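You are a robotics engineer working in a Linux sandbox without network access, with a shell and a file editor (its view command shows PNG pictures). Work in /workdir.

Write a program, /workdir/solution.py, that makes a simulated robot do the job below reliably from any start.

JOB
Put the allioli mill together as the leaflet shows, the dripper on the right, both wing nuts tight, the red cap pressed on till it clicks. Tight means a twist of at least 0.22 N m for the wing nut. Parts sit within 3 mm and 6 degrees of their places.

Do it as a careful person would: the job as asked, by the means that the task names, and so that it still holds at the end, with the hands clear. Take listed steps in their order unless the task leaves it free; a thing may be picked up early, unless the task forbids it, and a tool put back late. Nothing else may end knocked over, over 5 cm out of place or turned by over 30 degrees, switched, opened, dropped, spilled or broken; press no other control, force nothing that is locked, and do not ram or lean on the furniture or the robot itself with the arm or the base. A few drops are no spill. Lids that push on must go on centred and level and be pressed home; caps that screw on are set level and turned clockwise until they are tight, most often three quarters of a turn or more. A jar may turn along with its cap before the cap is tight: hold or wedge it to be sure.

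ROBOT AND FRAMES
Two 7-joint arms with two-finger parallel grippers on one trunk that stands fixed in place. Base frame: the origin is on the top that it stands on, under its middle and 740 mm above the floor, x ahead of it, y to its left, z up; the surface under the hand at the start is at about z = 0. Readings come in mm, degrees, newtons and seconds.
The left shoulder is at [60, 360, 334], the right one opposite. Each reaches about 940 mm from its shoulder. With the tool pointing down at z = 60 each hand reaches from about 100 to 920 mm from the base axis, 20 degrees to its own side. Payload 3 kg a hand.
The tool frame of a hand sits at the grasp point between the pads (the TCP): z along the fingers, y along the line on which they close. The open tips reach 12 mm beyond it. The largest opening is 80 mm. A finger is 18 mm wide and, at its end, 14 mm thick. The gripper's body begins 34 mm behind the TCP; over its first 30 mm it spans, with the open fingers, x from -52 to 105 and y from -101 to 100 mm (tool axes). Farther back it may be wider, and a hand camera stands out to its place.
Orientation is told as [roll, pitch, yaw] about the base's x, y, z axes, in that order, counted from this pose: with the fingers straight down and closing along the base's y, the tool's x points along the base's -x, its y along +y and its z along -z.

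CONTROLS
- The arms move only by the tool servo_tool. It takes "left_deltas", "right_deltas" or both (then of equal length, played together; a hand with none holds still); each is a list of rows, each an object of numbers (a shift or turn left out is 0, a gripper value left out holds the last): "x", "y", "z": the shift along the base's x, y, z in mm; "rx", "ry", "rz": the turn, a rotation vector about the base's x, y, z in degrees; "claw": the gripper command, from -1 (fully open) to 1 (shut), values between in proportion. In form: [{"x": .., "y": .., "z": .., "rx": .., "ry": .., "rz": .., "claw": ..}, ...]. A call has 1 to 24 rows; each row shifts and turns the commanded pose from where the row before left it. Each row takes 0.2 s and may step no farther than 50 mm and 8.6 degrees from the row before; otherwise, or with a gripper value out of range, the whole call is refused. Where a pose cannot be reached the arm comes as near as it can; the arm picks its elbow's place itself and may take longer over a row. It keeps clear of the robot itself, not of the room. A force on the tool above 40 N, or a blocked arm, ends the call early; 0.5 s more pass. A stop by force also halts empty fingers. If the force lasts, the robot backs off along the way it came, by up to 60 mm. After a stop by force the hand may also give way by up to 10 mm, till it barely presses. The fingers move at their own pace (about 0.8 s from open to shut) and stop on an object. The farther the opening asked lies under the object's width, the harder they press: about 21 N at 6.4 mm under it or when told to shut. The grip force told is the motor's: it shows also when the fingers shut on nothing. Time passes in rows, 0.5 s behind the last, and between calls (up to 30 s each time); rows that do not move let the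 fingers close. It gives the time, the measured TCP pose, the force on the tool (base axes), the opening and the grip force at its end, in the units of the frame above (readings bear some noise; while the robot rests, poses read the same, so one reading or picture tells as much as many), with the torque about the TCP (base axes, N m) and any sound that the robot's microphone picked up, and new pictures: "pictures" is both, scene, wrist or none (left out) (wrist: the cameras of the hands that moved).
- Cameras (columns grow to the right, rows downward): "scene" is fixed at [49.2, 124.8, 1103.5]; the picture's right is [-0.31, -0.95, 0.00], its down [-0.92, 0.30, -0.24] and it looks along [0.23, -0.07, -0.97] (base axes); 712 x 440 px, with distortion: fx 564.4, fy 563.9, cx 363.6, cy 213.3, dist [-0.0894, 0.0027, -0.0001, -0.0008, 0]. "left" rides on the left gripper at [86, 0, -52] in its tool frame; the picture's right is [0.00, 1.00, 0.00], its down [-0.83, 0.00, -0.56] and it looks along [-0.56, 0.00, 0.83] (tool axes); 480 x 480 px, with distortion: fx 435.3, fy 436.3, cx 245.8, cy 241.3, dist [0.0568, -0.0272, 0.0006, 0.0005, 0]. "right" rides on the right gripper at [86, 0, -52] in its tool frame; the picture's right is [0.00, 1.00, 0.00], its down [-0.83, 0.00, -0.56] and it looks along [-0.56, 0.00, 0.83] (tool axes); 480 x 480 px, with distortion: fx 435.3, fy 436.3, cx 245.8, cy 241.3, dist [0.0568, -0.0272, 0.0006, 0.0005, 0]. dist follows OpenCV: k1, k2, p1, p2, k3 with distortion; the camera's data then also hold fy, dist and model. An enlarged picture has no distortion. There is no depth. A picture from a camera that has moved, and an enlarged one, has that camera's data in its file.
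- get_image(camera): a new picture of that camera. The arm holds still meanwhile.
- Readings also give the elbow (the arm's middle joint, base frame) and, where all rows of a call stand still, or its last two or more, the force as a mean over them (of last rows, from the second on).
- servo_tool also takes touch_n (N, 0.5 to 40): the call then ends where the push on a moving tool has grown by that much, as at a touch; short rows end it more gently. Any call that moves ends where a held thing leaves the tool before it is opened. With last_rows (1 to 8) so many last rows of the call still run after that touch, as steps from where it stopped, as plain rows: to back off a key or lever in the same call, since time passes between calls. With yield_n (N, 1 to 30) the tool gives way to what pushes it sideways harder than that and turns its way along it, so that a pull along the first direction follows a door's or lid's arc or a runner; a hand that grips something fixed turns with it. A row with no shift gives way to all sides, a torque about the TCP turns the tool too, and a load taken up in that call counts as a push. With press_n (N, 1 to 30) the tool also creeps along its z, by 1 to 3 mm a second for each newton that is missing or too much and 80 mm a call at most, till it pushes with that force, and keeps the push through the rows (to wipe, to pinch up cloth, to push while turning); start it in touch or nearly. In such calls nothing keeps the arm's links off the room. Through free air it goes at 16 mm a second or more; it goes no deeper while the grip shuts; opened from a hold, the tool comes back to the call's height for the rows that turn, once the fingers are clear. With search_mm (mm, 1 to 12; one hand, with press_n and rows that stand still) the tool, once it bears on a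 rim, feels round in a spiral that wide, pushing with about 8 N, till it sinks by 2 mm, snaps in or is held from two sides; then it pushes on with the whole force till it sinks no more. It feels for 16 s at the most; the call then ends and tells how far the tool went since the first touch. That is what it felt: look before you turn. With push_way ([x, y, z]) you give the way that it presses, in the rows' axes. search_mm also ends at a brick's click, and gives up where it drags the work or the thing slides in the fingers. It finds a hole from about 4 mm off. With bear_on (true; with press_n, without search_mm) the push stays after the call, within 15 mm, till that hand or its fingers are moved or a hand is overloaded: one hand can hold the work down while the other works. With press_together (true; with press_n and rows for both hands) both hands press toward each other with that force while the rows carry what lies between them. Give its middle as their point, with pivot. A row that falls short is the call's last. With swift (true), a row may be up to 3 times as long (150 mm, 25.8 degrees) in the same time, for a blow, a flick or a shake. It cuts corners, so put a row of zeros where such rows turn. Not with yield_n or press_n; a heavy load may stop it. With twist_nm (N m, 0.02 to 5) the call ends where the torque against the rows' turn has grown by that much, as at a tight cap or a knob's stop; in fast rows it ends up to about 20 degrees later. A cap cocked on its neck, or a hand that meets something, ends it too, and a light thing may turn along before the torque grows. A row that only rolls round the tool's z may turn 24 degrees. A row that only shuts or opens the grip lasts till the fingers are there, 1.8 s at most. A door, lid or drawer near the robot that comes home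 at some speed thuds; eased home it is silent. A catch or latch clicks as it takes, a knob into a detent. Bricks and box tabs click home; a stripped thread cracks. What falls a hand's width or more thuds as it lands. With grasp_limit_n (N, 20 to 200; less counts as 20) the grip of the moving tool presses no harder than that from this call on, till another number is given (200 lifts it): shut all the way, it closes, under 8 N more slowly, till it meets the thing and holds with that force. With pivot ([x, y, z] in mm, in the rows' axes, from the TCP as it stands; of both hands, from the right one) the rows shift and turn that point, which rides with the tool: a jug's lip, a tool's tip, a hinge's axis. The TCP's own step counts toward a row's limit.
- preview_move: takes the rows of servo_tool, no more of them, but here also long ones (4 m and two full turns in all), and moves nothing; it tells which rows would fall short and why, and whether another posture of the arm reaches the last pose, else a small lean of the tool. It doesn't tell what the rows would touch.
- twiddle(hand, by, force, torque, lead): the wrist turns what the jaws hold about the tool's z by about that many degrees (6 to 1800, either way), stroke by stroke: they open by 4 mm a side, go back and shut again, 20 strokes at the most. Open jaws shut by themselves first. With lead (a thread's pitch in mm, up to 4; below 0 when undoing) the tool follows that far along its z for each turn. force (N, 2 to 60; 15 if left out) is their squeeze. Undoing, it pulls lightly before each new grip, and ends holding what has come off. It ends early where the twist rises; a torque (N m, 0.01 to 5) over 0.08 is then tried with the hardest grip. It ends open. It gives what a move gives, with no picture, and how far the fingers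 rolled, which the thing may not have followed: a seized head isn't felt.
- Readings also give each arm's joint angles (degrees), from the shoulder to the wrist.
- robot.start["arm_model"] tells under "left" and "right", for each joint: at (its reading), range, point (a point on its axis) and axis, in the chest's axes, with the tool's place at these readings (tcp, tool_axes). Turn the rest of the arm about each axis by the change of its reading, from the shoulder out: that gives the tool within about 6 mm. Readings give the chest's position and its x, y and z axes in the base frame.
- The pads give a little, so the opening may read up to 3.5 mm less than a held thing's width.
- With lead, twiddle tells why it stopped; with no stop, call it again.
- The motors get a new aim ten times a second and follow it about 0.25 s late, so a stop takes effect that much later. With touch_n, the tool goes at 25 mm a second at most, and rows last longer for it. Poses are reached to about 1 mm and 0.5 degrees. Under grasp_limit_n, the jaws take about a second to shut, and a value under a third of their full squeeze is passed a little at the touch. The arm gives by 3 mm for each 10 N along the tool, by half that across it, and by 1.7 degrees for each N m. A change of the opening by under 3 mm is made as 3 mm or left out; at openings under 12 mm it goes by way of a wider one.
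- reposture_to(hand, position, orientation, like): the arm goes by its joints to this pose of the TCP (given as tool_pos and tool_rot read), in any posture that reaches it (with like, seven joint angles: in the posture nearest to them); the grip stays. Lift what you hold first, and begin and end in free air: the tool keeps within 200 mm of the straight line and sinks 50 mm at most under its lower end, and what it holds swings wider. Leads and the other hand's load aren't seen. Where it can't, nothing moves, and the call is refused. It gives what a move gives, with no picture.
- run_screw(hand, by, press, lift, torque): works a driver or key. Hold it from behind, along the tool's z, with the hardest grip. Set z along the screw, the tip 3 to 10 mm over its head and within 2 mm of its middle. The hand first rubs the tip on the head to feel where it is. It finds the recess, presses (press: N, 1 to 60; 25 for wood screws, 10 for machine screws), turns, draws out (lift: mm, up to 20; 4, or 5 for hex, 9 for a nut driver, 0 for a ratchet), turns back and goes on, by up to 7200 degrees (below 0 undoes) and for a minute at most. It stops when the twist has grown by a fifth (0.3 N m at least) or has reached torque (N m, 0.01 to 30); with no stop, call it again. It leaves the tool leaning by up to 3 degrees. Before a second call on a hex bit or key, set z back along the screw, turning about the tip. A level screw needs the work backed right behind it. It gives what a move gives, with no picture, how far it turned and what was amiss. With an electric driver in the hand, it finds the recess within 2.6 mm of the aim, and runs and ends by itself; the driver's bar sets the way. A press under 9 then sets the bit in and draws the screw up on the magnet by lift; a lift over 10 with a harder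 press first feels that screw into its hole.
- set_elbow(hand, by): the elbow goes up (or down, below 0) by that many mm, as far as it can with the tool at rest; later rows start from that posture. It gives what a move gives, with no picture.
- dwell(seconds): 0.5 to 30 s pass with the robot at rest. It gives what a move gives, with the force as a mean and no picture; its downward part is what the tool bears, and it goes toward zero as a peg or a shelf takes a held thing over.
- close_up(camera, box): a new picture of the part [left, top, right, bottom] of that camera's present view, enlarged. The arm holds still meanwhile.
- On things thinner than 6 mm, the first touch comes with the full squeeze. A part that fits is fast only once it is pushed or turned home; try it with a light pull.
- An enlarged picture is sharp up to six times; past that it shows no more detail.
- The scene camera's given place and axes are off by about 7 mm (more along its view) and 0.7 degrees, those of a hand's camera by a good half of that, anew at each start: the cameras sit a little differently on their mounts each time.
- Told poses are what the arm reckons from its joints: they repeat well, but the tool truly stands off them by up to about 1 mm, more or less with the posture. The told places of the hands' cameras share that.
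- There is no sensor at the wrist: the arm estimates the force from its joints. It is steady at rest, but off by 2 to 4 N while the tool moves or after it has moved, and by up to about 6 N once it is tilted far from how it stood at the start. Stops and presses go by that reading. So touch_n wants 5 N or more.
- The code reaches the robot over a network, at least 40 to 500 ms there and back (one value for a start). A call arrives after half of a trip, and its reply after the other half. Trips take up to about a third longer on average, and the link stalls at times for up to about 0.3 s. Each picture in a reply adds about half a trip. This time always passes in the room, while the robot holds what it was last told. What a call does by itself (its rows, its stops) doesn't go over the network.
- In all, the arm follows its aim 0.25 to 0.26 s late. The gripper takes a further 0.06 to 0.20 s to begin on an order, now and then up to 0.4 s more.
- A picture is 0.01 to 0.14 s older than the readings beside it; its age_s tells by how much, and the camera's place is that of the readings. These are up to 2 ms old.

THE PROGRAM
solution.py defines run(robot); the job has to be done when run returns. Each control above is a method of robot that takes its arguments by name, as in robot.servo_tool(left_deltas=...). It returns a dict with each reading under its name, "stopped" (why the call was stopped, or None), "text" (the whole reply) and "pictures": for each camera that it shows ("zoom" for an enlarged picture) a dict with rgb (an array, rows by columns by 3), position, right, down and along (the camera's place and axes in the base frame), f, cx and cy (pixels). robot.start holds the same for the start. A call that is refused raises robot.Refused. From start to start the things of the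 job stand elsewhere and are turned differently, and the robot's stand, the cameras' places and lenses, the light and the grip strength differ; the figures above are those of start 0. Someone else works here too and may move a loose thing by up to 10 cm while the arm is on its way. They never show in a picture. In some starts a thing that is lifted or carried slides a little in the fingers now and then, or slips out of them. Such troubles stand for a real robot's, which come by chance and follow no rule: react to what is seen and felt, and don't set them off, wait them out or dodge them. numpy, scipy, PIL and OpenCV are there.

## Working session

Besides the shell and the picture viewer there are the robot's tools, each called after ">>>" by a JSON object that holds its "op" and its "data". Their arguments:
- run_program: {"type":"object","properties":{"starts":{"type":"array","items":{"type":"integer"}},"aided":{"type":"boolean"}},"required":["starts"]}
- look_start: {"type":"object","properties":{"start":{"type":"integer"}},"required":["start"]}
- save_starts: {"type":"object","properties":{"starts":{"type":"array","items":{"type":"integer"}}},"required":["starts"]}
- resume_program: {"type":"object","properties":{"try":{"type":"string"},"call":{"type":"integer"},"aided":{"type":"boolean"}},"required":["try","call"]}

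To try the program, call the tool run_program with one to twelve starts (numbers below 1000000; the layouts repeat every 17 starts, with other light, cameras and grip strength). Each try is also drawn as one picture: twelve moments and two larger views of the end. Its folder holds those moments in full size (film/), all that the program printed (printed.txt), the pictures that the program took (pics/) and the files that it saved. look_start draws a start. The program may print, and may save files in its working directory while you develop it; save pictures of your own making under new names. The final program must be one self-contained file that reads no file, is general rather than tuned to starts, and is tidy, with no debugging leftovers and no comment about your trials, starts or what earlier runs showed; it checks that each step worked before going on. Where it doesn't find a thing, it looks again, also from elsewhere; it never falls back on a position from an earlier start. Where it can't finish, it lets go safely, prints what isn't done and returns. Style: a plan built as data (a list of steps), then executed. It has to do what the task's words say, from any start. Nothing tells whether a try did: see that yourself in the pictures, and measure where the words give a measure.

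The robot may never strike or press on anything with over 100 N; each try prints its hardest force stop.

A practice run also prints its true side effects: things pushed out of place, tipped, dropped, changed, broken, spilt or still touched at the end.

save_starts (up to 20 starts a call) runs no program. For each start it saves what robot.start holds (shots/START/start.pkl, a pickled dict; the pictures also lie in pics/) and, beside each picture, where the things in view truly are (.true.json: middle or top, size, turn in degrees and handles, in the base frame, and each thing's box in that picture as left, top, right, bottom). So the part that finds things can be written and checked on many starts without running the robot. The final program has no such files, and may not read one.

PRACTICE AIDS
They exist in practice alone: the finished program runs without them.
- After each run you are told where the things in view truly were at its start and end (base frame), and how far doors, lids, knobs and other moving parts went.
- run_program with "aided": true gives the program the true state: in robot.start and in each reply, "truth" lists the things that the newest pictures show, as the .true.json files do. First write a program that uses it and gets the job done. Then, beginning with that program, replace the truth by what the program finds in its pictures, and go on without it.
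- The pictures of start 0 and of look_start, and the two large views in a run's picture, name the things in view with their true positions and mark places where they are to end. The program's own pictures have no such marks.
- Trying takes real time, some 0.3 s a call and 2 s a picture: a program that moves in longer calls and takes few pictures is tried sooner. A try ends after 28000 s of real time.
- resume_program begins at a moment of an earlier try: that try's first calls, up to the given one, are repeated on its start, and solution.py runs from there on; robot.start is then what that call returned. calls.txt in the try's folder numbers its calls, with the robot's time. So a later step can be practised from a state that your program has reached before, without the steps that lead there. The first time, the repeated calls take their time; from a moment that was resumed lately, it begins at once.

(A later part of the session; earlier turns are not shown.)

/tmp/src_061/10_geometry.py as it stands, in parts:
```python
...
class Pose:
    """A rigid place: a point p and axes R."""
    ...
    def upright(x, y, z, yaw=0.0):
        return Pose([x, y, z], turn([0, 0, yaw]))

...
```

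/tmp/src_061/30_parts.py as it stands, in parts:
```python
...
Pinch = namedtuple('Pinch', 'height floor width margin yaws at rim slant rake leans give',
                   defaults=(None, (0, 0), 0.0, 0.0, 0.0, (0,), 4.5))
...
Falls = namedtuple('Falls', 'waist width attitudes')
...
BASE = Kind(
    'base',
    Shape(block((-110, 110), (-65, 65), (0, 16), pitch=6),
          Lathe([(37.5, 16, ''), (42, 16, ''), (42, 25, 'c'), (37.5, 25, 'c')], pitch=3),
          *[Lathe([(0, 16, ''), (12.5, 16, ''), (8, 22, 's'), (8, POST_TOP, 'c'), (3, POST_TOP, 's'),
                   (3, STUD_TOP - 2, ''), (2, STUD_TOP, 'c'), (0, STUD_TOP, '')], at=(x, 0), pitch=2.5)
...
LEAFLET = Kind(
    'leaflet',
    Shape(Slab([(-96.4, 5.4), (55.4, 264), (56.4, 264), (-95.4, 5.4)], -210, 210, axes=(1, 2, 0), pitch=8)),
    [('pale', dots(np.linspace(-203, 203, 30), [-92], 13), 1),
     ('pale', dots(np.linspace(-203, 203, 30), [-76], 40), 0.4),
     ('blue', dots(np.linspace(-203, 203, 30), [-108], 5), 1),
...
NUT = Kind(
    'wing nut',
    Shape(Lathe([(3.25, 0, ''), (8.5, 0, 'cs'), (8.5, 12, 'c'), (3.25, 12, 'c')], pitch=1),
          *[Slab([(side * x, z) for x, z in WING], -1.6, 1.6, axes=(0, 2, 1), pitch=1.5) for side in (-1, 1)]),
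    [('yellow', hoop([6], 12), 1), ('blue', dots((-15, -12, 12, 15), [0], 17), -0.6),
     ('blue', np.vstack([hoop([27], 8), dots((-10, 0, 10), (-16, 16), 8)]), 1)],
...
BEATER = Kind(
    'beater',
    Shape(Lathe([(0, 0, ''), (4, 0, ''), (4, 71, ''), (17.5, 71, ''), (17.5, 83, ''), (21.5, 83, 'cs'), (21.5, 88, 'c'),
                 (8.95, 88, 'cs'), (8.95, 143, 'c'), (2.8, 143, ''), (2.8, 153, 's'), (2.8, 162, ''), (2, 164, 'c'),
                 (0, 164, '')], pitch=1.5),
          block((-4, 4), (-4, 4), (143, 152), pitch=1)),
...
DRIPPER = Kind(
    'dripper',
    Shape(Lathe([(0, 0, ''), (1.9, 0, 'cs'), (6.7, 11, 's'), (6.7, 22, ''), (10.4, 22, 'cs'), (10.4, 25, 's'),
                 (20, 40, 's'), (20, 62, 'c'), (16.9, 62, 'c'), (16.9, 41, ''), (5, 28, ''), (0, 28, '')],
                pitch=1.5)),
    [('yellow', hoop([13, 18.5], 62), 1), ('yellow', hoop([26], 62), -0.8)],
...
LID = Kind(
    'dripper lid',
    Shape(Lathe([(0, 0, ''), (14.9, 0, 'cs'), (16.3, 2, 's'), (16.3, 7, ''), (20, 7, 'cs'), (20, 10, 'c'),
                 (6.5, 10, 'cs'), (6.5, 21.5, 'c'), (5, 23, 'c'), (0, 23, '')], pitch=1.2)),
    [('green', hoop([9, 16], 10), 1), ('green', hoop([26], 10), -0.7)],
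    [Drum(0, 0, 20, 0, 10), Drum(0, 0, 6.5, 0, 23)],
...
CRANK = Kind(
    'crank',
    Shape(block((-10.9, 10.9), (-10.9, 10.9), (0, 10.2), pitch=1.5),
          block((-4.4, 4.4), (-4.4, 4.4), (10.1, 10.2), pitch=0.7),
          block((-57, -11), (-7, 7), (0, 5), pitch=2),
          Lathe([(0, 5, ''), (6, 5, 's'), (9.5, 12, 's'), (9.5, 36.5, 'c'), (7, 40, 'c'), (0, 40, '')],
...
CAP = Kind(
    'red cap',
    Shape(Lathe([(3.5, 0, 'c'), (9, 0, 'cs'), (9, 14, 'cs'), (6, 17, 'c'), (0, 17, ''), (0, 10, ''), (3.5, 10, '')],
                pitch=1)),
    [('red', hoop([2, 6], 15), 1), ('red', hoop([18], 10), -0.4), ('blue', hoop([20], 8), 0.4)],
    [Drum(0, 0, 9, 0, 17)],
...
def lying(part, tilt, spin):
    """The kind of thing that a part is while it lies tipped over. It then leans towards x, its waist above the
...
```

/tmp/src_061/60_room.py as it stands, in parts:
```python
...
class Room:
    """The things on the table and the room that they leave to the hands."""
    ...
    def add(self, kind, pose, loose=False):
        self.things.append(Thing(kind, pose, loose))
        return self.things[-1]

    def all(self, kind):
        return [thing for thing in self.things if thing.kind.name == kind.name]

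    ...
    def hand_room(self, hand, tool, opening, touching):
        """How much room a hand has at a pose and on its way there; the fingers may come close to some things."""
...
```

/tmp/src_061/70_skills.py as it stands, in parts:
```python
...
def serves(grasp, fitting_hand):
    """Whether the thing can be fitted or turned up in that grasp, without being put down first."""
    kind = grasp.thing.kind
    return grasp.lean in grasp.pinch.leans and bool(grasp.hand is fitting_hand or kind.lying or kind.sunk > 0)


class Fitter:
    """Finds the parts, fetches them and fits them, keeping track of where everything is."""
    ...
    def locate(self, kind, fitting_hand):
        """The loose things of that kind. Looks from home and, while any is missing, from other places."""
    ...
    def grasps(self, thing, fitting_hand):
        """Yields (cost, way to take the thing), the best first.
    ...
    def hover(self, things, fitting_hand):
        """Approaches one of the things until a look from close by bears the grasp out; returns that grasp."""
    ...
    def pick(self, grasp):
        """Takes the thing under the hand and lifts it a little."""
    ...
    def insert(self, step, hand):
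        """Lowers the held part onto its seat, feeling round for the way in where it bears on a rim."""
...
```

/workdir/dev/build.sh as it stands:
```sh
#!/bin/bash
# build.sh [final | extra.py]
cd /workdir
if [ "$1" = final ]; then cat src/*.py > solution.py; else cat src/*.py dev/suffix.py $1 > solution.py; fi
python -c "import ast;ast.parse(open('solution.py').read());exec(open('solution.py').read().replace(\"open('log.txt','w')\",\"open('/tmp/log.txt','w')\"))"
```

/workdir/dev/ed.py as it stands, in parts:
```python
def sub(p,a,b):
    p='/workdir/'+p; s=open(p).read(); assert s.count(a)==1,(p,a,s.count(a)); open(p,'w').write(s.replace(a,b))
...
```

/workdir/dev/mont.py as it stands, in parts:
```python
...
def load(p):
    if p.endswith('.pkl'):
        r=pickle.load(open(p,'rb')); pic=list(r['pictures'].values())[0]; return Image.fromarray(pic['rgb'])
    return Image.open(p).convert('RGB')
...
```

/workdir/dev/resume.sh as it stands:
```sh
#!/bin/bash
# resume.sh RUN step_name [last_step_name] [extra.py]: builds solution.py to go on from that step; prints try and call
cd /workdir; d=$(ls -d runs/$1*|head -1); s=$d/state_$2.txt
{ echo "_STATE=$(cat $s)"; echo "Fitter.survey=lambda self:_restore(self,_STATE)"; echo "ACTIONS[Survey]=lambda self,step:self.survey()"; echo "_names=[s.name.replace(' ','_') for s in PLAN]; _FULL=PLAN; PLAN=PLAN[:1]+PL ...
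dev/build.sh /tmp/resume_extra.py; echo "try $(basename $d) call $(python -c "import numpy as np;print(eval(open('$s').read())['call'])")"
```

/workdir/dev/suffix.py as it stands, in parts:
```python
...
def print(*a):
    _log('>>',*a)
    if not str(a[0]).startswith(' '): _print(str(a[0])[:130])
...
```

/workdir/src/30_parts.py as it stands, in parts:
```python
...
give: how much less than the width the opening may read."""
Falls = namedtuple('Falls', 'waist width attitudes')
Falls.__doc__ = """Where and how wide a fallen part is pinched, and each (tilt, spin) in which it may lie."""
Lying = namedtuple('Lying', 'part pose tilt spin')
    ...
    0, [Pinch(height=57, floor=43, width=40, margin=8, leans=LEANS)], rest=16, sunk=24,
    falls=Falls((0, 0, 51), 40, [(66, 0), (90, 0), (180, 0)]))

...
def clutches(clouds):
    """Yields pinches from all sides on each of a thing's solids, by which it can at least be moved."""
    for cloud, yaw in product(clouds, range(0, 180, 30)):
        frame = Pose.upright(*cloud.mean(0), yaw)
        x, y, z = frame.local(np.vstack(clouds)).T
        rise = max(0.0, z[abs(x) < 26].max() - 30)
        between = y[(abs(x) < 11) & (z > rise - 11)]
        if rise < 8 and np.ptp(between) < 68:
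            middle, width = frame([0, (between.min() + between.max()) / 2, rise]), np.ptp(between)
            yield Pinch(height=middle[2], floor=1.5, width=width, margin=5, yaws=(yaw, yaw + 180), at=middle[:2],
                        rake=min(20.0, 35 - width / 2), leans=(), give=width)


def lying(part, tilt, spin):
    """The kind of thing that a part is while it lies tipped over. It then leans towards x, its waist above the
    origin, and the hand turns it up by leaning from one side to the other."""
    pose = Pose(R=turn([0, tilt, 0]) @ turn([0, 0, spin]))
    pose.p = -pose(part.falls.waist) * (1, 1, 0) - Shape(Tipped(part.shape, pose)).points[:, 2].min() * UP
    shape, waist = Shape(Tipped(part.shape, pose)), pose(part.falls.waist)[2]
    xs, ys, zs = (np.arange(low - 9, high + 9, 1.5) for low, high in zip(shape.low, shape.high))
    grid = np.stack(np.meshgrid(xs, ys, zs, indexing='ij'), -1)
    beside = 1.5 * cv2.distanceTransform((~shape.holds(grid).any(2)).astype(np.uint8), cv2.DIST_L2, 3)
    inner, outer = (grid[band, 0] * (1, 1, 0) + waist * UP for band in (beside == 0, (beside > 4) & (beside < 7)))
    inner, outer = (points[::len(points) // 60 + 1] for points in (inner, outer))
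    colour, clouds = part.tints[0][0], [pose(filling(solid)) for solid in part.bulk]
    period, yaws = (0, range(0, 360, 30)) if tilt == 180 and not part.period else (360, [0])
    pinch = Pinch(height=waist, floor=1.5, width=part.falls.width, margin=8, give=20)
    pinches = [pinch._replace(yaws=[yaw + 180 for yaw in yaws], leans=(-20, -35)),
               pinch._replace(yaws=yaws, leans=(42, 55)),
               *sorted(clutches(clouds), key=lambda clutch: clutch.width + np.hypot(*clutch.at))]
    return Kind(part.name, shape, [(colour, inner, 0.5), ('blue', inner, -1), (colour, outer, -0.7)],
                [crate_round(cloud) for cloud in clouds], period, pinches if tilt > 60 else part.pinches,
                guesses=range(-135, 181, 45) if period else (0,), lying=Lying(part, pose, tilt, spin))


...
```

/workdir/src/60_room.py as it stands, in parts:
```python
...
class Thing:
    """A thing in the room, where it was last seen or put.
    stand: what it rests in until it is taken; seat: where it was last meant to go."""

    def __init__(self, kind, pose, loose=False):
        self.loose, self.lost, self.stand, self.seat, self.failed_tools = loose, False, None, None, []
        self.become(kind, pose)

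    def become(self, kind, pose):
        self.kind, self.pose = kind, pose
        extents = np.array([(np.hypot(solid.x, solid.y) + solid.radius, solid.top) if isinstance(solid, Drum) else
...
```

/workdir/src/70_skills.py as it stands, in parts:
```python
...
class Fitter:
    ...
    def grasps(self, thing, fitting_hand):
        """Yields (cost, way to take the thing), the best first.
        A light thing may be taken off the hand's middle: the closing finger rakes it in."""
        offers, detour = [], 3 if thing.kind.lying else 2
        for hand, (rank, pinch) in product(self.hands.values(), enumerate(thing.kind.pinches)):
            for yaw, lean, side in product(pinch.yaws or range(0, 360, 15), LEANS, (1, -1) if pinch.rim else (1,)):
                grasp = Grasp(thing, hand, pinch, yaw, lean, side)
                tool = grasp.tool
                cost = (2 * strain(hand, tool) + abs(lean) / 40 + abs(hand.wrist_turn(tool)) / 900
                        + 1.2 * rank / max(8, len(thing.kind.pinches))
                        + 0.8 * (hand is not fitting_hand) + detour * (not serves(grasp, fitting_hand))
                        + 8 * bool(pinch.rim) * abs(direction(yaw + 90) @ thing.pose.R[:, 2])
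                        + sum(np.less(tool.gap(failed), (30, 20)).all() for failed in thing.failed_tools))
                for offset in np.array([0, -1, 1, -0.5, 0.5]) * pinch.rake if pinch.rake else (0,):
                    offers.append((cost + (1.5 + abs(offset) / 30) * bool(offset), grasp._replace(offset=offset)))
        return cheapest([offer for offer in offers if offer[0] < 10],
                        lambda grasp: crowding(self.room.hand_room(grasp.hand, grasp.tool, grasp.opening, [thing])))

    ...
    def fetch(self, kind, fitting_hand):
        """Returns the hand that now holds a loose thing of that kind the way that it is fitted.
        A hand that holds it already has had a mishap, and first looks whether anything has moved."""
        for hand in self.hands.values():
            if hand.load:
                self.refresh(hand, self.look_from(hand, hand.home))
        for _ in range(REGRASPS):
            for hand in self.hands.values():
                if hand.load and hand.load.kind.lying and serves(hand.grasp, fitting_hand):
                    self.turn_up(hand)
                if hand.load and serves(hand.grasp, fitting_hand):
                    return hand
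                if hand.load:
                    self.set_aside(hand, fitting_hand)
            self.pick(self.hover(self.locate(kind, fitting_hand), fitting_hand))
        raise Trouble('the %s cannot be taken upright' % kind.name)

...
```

View /tmp/m1.png

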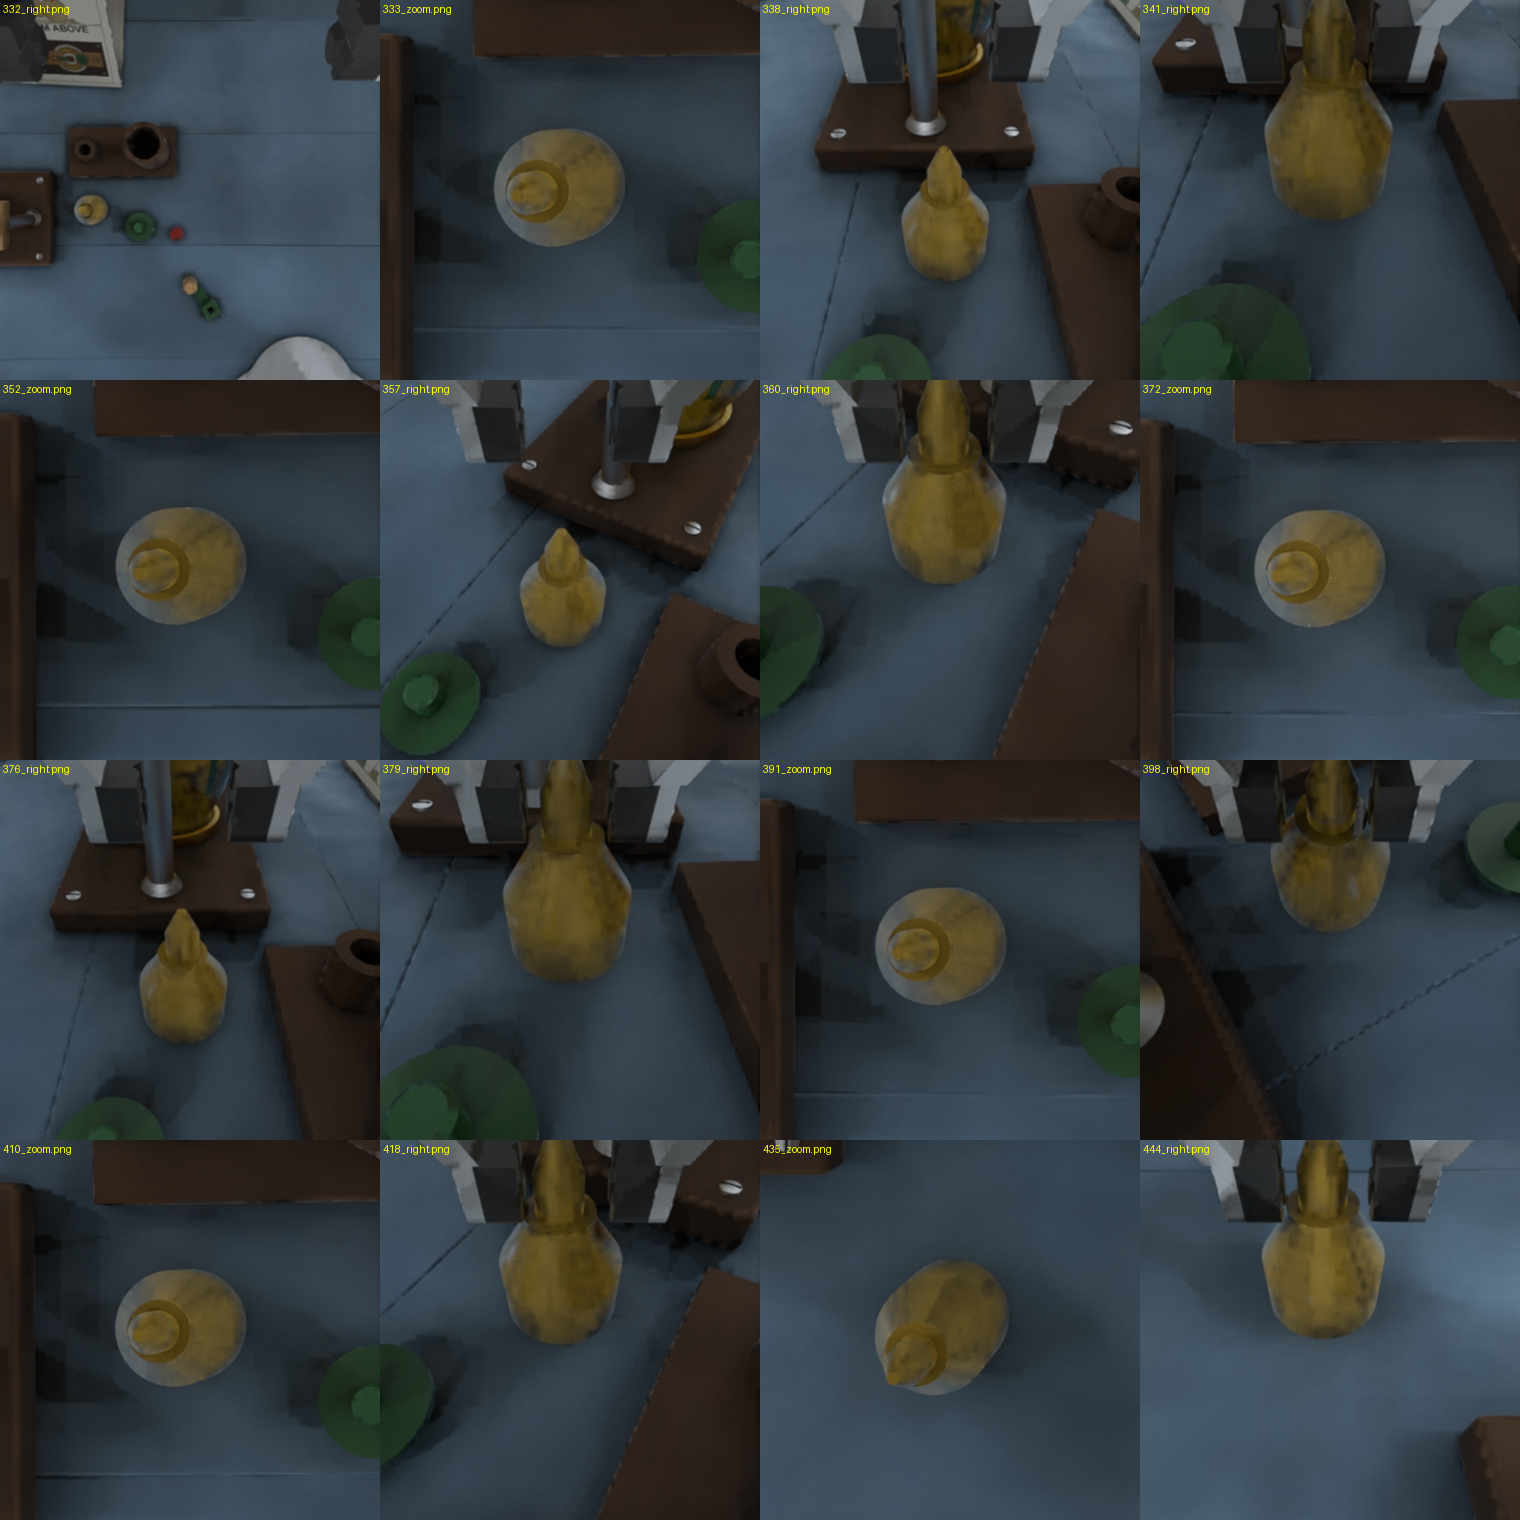

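View /tmp/m.png

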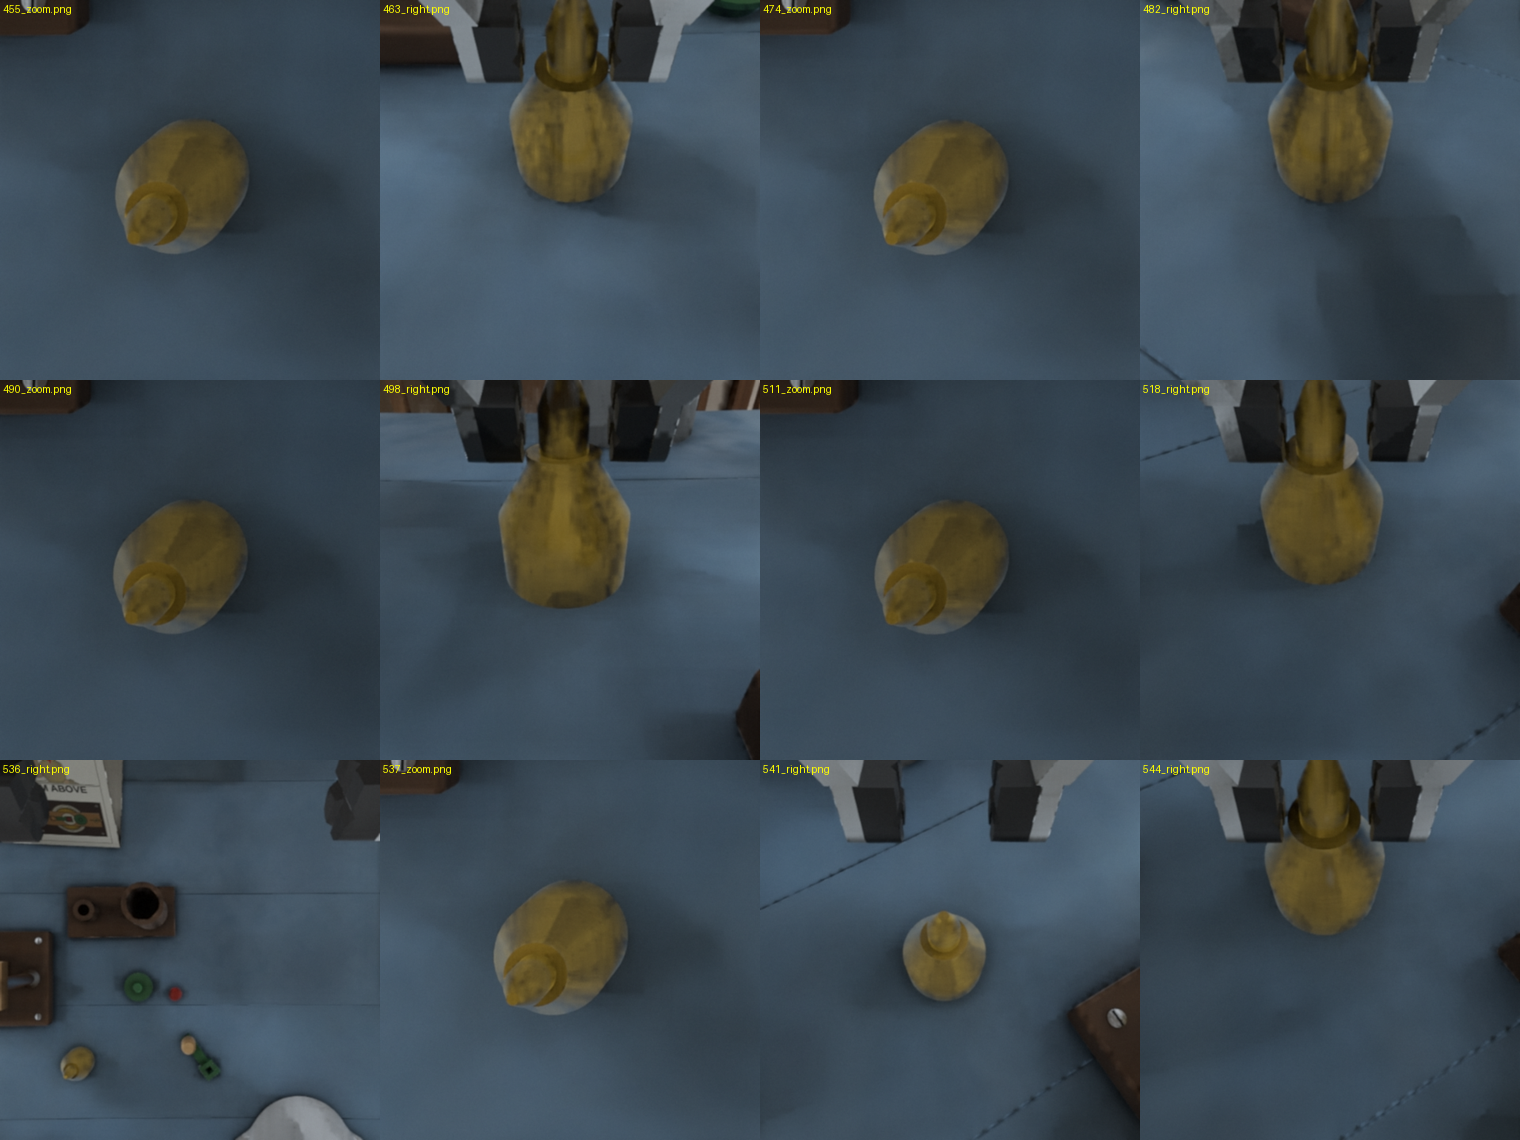

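```bash
cd /workdir; ls dev; cat > dev/cost_test.py <<'E'
import pickle,glob,sys
exec(''.join(open(f).read() for f in sorted(glob.glob('/workdir/src/*.py'))))
class Rb:
    Refused=KeyError
    start=pickle.load(open(sorted(glob.glob('/workdir/shots/*/start.pkl'))[0],'rb'))
F=Fitter(Rb()); F.room=Room(F.hands.values()); F.base=F.room.add(BASE,Pose.upright(300,0,0,-90)); F.room.add(LEAFLET,Pose.upright(600,0,0,-90))
R=F.hands['right']
for part in (DRIPPER,NUT,BEATER,LID,CRANK,CAP):
  if len(sys.argv)>1 and part.name not in sys.argv[1:]: continue
  for att in part.falls.attitudes:
    k=lying(part,*att); out=[]
    for yaw in ((0,90,180,270) if k.period else (0,)):
        t=F.room.add(k,Pose.upright(380,-280,0,yaw),True); s=n=None
        for c,g in F.grasps(t,R):
            if c==np.inf: break
            if serves(g,R) and not s: s=(round(c,1),g.hand.name[0],g.lean,round(g.pinch.width),round(F.room.hand_room(g.hand,g.tool,g.opening,[t]),1))
            if not serves(g,R) and not n: n=(round(c,1),g.lean,round(g.pinch.width),round(g.pinch.height))
            if s and n: break
        F.room.things.pop(); out.append('%s|%s'%(s and tuple(map(lambda v:v if isinstance(v,str) else float(v),s)),n and tuple(map(float,n))))
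    print(part.name,att,*out,sep='\n     ')
E
python dev/cost_test.py
```

```text
armfit.py
brief.sh
build.sh
cover.py
drops.py
drops2.py
ed.py
explore_lib.py
fit_base.py
fit_parts.py
idlib.py
kin.py
lib.py
mc.py
mont.py
nuts.py
plan_test.py
plot.py
rec.sh
refine.py
resume.sh
show.sh
state.py
stats.py
suffix.py
surv.py
surv_test.py
test_seek.py
vis.py
dripper
     (66, 0)
     (1.9, 'r', -20.0, 40.0, 6.8)|(4.3, 0.0, 40.0, 23.0)
     (3.3, 'r', 42.0, 40.0, 5.2)|(4.3, 0.0, 40.0, 23.0)
     (4.1, 'l', -20.0, 40.0, 6.8)|(4.2, 0.0, 40.0, 23.0)
     (3.3, 'r', -20.0, 40.0, 6.8)|(4.2, 0.0, 40.0, 23.0)
dripper
     (90, 0)
     (1.4, 'r', -20.0, 40.0, 12.0)|(4.0, 0.0, 40.0, 20.0)
     (1.8, 'r', 42.0, 40.0, 11.9)|(4.0, 0.0, 40.0, 20.0)
     (3.6, 'l', -20.0, 40.0, 12.0)|(3.7, 0.0, 40.0, 20.0)
     (2.7, 'r', -20.0, 40.0, 12.0)|(3.8, 0.0, 14.0, 20.0)
dripper
     (180, 0)
     (5.1, 'r', 55.0, 40.0, 2.7)|(3.7, 15.0, 14.0, 51.0)
wing nut
     (90, 72)
     (0.7, 'r', -20.0, 37.0, 25.0)|(3.4, -10.0, 37.0, 8.0)
     (1.2, 'r', 42.0, 37.0, 20.9)|(3.5, 15.0, 37.0, 8.0)
     (2.9, 'l', -20.0, 37.0, 25.0)|(3.3, 0.0, 22.0, 8.0)
     (2.1, 'r', -20.0, 37.0, 25.0)|(3.4, 15.0, 37.0, 8.0)
wing nut
     (90, 90)
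     (0.7, 'r', -20.0, 37.0, 25.0)|(3.4, -10.0, 37.0, 8.0)
     (1.2, 'r', 42.0, 37.0, 20.9)|(3.5, 15.0, 37.0, 8.0)
     (2.9, 'l', -20.0, 37.0, 25.0)|(3.3, 0.0, 22.0, 9.0)
     (2.1, 'r', -20.0, 37.0, 25.0)|(3.4, 15.0, 37.0, 8.0)
wing nut
     (90, 108)
     (0.7, 'r', -20.0, 37.0, 25.0)|(3.4, -10.0, 37.0, 8.0)
     (1.2, 'r', 42.0, 37.0, 20.9)|(3.5, 15.0, 37.0, 8.0)
     (2.9, 'l', -20.0, 37.0, 25.0)|(3.3, 0.0, 22.0, 8.0)
     (2.1, 'r', -20.0, 37.0, 25.0)|(3.4, 15.0, 37.0, 8.0)
wing nut
     (125, 90)
     (0.7, 'r', -20.0, 37.0, 25.0)|(3.4, -10.0, 37.0, 6.0)
     (1.2, 'r', 42.0, 37.0, 20.9)|(3.5, 15.0, 37.0, 6.0)
     (2.9, 'l', -20.0, 37.0, 25.0)|(3.2, 0.0, 24.0, 10.0)
     (2.1, 'r', -20.0, 37.0, 25.0)|(3.4, 15.0, 37.0, 6.0)
wing nut
     (180, 90)
     (0.7, 'r', -20.0, 37.0, 25.0)|(3.4, -10.0, 37.0, 8.0)
     (1.2, 'r', 42.0, 37.0, 20.9)|(3.5, 15.0, 37.0, 8.0)
     (2.9, 'l', -20.0, 37.0, 25.0)|(3.4, 15.0, 37.0, 8.0)
     (2.1, 'r', -20.0, 37.0, 25.0)|(3.4, 15.0, 37.0, 8.0)
beater
     (80, 90)
     (1.1, 'r', -20.0, 18.0, 15.4)|(3.3, 0.0, 17.0, 32.0)
     (3.0, 'r', -20.0, 18.0, 15.4)|(3.2, 0.0, 17.0, 32.0)
     (3.3, 'l', -20.0, 18.0, 15.4)|(3.4, 0.0, 17.0, 27.0)
     (2.4, 'r', -20.0, 18.0, 15.4)|(3.4, 0.0, 17.0, 27.0)
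beater
     (103, 90)
     (1.1, 'r', -20.0, 18.0, 14.9)|(3.5, 0.0, 17.0, 8.0)
     (1.8, 'r', 42.0, 18.0, 12.1)|(3.4, 0.0, 17.0, 8.0)
     (3.4, 'l', -20.0, 18.0, 14.9)|(4.4, 0.0, 18.0, 13.0)
     (2.5, 'r', -20.0, 18.0, 14.9)|(3.9, -10.0, 25.0, 8.0)
dripper lid
     (140, 0)
     (1.3, 'r', -20.0, 40.0, 12.6)|(4.0, 0.0, 40.0, 14.0)
     (1.9, 'r', 42.0, 40.0, 11.4)|(3.9, 0.0, 37.0, 17.0)
     (3.6, 'l', -20.0, 40.0, 12.6)|(3.6, 0.0, 37.0, 17.0)
     (2.7, 'r', -20.0, 40.0, 12.6)|(3.8, 0.0, 37.0, 17.0)
dripper lid
     (180, 0)
     (0.7, 'r', -20.0, 40.0, 18.8)|(3.3, -10.0, 40.0, 14.0)
crank
     (90, 90)
     (0.7, 'r', -20.0, 19.0, 25.0)|(3.4, -10.0, 19.0, 11.0)
     (1.2, 'r', 42.0, 19.0, 20.9)|(3.5, 15.0, 19.0, 11.0)
     (2.9, 'l', -20.0, 19.0, 25.0)|(3.3, 0.0, 34.0, 11.0)
     (2.1, 'r', -20.0, 19.0, 25.0)|(3.3, 0.0, 34.0, 11.0)
crank
     (90, -90)
     (0.7, 'r', -20.0, 19.0, 25.0)|(3.4, -10.0, 19.0, 11.0)
     (1.2, 'r', 42.0, 19.0, 20.9)|(3.4, 0.0, 19.0, 11.0)
     (2.9, 'l', -20.0, 19.0, 25.0)|(3.2, 0.0, 34.0, 11.0)
     (2.1, 'r', -20.0, 19.0, 25.0)|(3.4, 0.0, 34.0, 11.0)
crank
     (153, 0)
     (2.8, 'r', -20.0, 19.0, 5.2)|(4.2, -10.0, 14.0, 28.0)
     (2.9, 'r', 42.0, 19.0, 5.9)|(4.1, -10.0, 35.0, 28.0)
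     (5.1, 'l', -20.0, 19.0, 5.2)|(3.5, 0.0, 14.0, 28.0)
     (4.2, 'r', -20.0, 19.0, 5.2)|(3.5, 0.0, 14.0, 28.0)
red cap
     (90, 0)
     (0.7, 'r', -20.0, 18.0, 25.0)|(3.4, -10.0, 18.0, 9.0)
     (1.2, 'r', 42.0, 18.0, 20.9)|(3.6, 15.0, 18.0, 9.0)
     (2.9, 'l', -20.0, 18.0, 25.0)|(3.4, 15.0, 18.0, 9.0)
     (2.1, 'r', -20.0, 18.0, 25.0)|(3.4, 15.0, 18.0, 9.0)
red cap
     (180, 0)
     (0.6, 'r', -20.0, 18.0, 25.0)|(3.3, -10.0, 18.0, 7.0)
```

```bash
cd /workdir; cp -r src /tmp/src_076; cat dev/ed.py; python - <<'E'
import sys; sys.path.insert(0,'dev')
from ed import *
sub(P,'''Falls = namedtuple('Falls', 'waist width attitudes')
Falls.__doc__ = """Where and how wide a fallen part is pinched, and each (tilt, spin) in which it may lie."""''',
'''Falls = namedtuple('Falls', 'waist width attitudes headstand', defaults=(None,))
Falls.__doc__ = """Where and how wide a fallen part is pinched, and each (tilt, spin) in which it may lie.
headstand: the pinch for a part that, upside down, is too tall to be taken by its waist."""''')
sub(P,'''    falls=Falls((0, 0, 51), 40, [(66, 0), (90, 0), (180, 0)]))''',
'''    falls=Falls((0, 0, 51), 40, [(66, 0), (90, 0), (180, 0)], Pinch(height=48, floor=41, width=21, margin=6, give=12)))''')
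sub(P,'''    pinch = Pinch(height=waist, floor=1.5, width=part.falls.width, margin=8, give=20)
''','''    pinch = Pinch(height=waist, floor=1.5, width=part.falls.width, margin=8, give=20)
    if tilt == 180 and part.falls.headstand:
        pinch = part.falls.headstand
''')
sub(P,'(z > rise - 11)]','(z > rise - 17)]')
sub(R,'''    stand: what it rests in until it is taken; seat: where it was last meant to go."""''',
'''    stand: what it rests in until it is taken; seat: where it was last meant to go;
    detours: how many times running it has been taken only to be put elsewhere."""''')
sub(R,'''        self.loose, self.lost, self.stand, self.seat, self.failed_tools = loose, False, None, None, []
''','''        self.loose, self.lost, self.stand, self.seat = loose, False, None, None
        self.failed_tools, self.detours = [], 0
''')
sub(K,"offers, detour = [], 3 if thing.kind.lying else 2","offers, detour = [], (3 if thing.kind.lying else 2) + thing.detours")
sub(K,'''            self.pick(self.hover(self.locate(kind, fitting_hand), fitting_hand))
''','''            grasp = self.hover(self.locate(kind, fitting_hand), fitting_hand)
            self.pick(grasp)
            grasp.thing.detours = 0 if serves(grasp, fitting_hand) else grasp.thing.detours + 1
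''')
E
python dev/cost_test.py > /tmp/c_new.txt; grep -A1 "180, 0" /tmp/c_new.txt | head -3
python - <<'E'
import glob
def load(d):
    g={}; exec(''.join(open(f).read() for f in sorted(glob.glob(d+'/*.py'))),g); return g
a,b=load('/tmp/src_076'),load('/workdir/src')
for n in ('DRIPPER','NUT','BEATER','LID','CRANK','CAP'):
    for att in a[n].falls.attitudes:
        f=lambda g:[(p.yaws[0],round(p.height),round(p.width)) for p in g['lying'](g[n],*att).pinches[2:]]
        if f(a)!=f(b): print(n,att,f(a),f(b),sep='\n   ')
E
awk 'length>120' src/*.py; dev/build.sh
```

```text
def sub(p,a,b):
    p='/workdir/'+p; s=open(p).read(); assert s.count(a)==1,(p,a,s.count(a)); open(p,'w').write(s.replace(a,b))
def between(p,a,b,new):
    p='/workdir/'+p; s=open(p).read(); i=s.index(a); j=s.index(b,i) if b else len(s); open(p,'w').write(s[:i]+new+s[j:])
G,S,P,V,A,R,K,L='src/10_geometry.py src/20_solids.py src/30_parts.py src/40_vision.py src/50_arm.py src/60_room.py src/70_skills.py src/80_plan.py'.split()
     (180, 0)
     (0.6, 'r', -20.0, 21.0, 25.0)|(3.3, -10.0, 21.0, 48.0)
--
DRIPPER
   (66, 0)
   [(0, 19, 40), (30, 19, 54), (150, 19, 54), (60, 19, 56), (120, 19, 56), (30, 11, 40), (150, 11, 40), (0, 10, 40), (90, 19, 65)]
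   [(0, 19, 40), (30, 19, 54), (150, 19, 54), (120, 19, 59), (60, 19, 59), (30, 11, 40), (150, 11, 40), (0, 10, 40), (90, 19, 67)]
DRIPPER
   (180, 0)
   [(0, 51, 14), (90, 51, 13), (150, 51, 14), (30, 51, 14), (120, 51, 13), (60, 51, 13)]
   [(60, 51, 40), (120, 51, 40), (30, 51, 40), (150, 51, 40), (0, 51, 40), (90, 51, 40)]
CRANK
   (153, 0)
   [(0, 21, 18), (30, 21, 26), (150, 21, 26), (0, 28, 14), (30, 28, 35), (150, 28, 35), (60, 21, 55), (120, 21, 55), (0, 12, 22), (30, 12, 31), (150, 12, 31), (60, 28, 59), (120, 28, 59), (90, 28, 64), (60, 13, 48), (120, 13, 48)]
   [(0, 21, 18), (30, 21, 28), (150, 21, 28), (0, 28, 14), (30, 28, 35), (150, 28, 35), (60, 21, 57), (120, 21, 57), (0, 12, 22), (30, 12, 31), (150, 12, 31), (60, 13, 48), (120, 13, 48)]
```

>>> {"op": "run_program", "data": {"starts": [323]}}

```text
start 323: the program ran to its end; ended at 741 s after 418 calls; force stops 0; side effects: none; picture: runs/077_start323/film.png
truly, at the start (base frame, mm): small yellow mortar middle [292.0, 303.0, 31.0], turned -114.0 degrees; splash ring middle [233.0, 464.0, 13.0], turned -101.0 degrees; mill bridge middle [431.0, 369.0, 21.0], turned -94.0 degrees; amber oil dripper middle [392.0, -64.0, 47.0], turned -89.0 degrees; dripper lid middle [287.0, -132.0, 12.0], turned -102.0 degrees; beater middle [393.0, -149.0, 97.0], turned -89.0 degrees; green crank middle [190.0, -218.0, 20.0], turned -143.0 degrees; wing nut middle [262.0, -73.0, 11.0], turned -87.0 degrees; wing nut middle [201.0, -9.0, 11.0], turned -55.0 degrees; red hub cap middle [277.0, -184.0, 9.0], turned -87.0 degrees; allioli mill leaflet middle [588.0, 101.0, 133.0], turned -92.0 degrees; bridge rest middle [431.0, 369.0, 7.0], turned -94.0 degrees; beater holder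 middle [393.0, -109.0, 49.0], turned -89.0 degrees
truly, at the end (base frame, mm): small yellow mortar middle [300.0, 100.0, 49.0], turned -143.0 degrees; splash ring middle [300.0, 100.0, 86.0], turned 170.0 degrees; mill bridge middle [300.0, 100.0, 113.0], turned -90.0 degrees; amber oil dripper middle [301.0, 65.0, 129.0], turned -89.0 degrees; dripper lid middle [301.0, 66.0, 164.0], turned -42.0 degrees; beater middle [300.0, 100.0, 119.0], turned -90.0 degrees; green crank middle [300.0, 125.0, 200.0], turned -90.0 degrees; wing nut middle [300.0, 185.0, 131.0], turned 161.0 degrees; wing nut middle [300.0, 15.0, 131.0], turned -132.0 degrees; red hub cap middle [300.0, 100.0, 200.0], turned -56.0 degrees
The mill is put together.
```

```bash
cd /workdir; sed -n 278,290p runs/076_start323/calls.txt | tr '\n' ';'; cat > /tmp/lost.py <<'E'
_sv=Fitter.survey
def _sv2(self):
    _sv(self)
    d=self.room.all(DRIPPER)[0]; d.lost,d.stand=True,None
    for h in self.hands.values(): h.aim=h.pose; h.table=None
Fitter.survey=_sv2
E
dev/resume.sh 077 dripper dripper_lid /tmp/lost.py
```

```text
278 535.5 s get_image;279 537.0 s servo_tool;280 538.3 s servo_tool;281 538.6 s preview_move;282 540.7 s servo_tool;283 541.6 s servo_tool;284 543.1 s servo_tool;285 546.4 s servo_tool;286 546.6 s preview_move;287 550.5 s servo_tool;288 551.8 s servo_tool;289 552.0 s get_image;290 561.0 s close_up;try 077_start323 call 260
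```

>>> {"op": "resume_program", "data": {"try": "076_start323", "call": 288}}

```text
start 323: the program ran to its end; ended at 717 s after 87 calls; force stops 0; side effects: none; picture: runs/078_start323/film.png
truly, at the start (base frame, mm): small yellow mortar middle [292.0, 303.0, 31.0], turned -114.0 degrees; splash ring middle [233.0, 464.0, 13.0], turned -101.0 degrees; mill bridge middle [431.0, 369.0, 21.0], turned -94.0 degrees; amber oil dripper middle [392.0, -64.0, 47.0], turned -89.0 degrees; dripper lid middle [287.0, -132.0, 12.0], turned -102.0 degrees; beater middle [393.0, -149.0, 97.0], turned -89.0 degrees; green crank middle [190.0, -218.0, 20.0], turned -143.0 degrees; wing nut middle [262.0, -73.0, 11.0], turned -87.0 degrees; wing nut middle [201.0, -9.0, 11.0], turned -55.0 degrees; red hub cap middle [277.0, -184.0, 9.0], turned -87.0 degrees; allioli mill leaflet middle [588.0, 101.0, 133.0], turned -92.0 degrees; bridge rest middle [431.0, 369.0, 7.0], turned -94.0 degrees; beater holder middle [393.0, -109.0, 49.0], turned -89.0 degrees
truly, at the end (base frame, mm): small yellow mortar middle [300.0, 100.0, 49.0], turned -144.0 degrees; splash ring middle [300.0, 99.0, 86.0], turned 172.0 degrees; mill bridge middle [300.0, 100.0, 113.0], turned -90.0 degrees; amber oil dripper middle [300.0, 64.0, 129.0], turned -127.0 degrees; dripper lid middle [300.0, 65.0, 164.0], turned -44.0 degrees; beater middle [300.0, 101.0, 119.0], turned -90.0 degrees; green crank middle [190.0, -218.0, 20.0], turned -143.0 degrees; wing nut middle [300.0, 185.0, 131.0], turned 173.0 degrees; wing nut middle [300.0, 15.0, 131.0], turned -139.0 degrees; red hub cap middle [277.0, -184.0, 9.0], turned -87.0 degrees
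The mill is put together.
```

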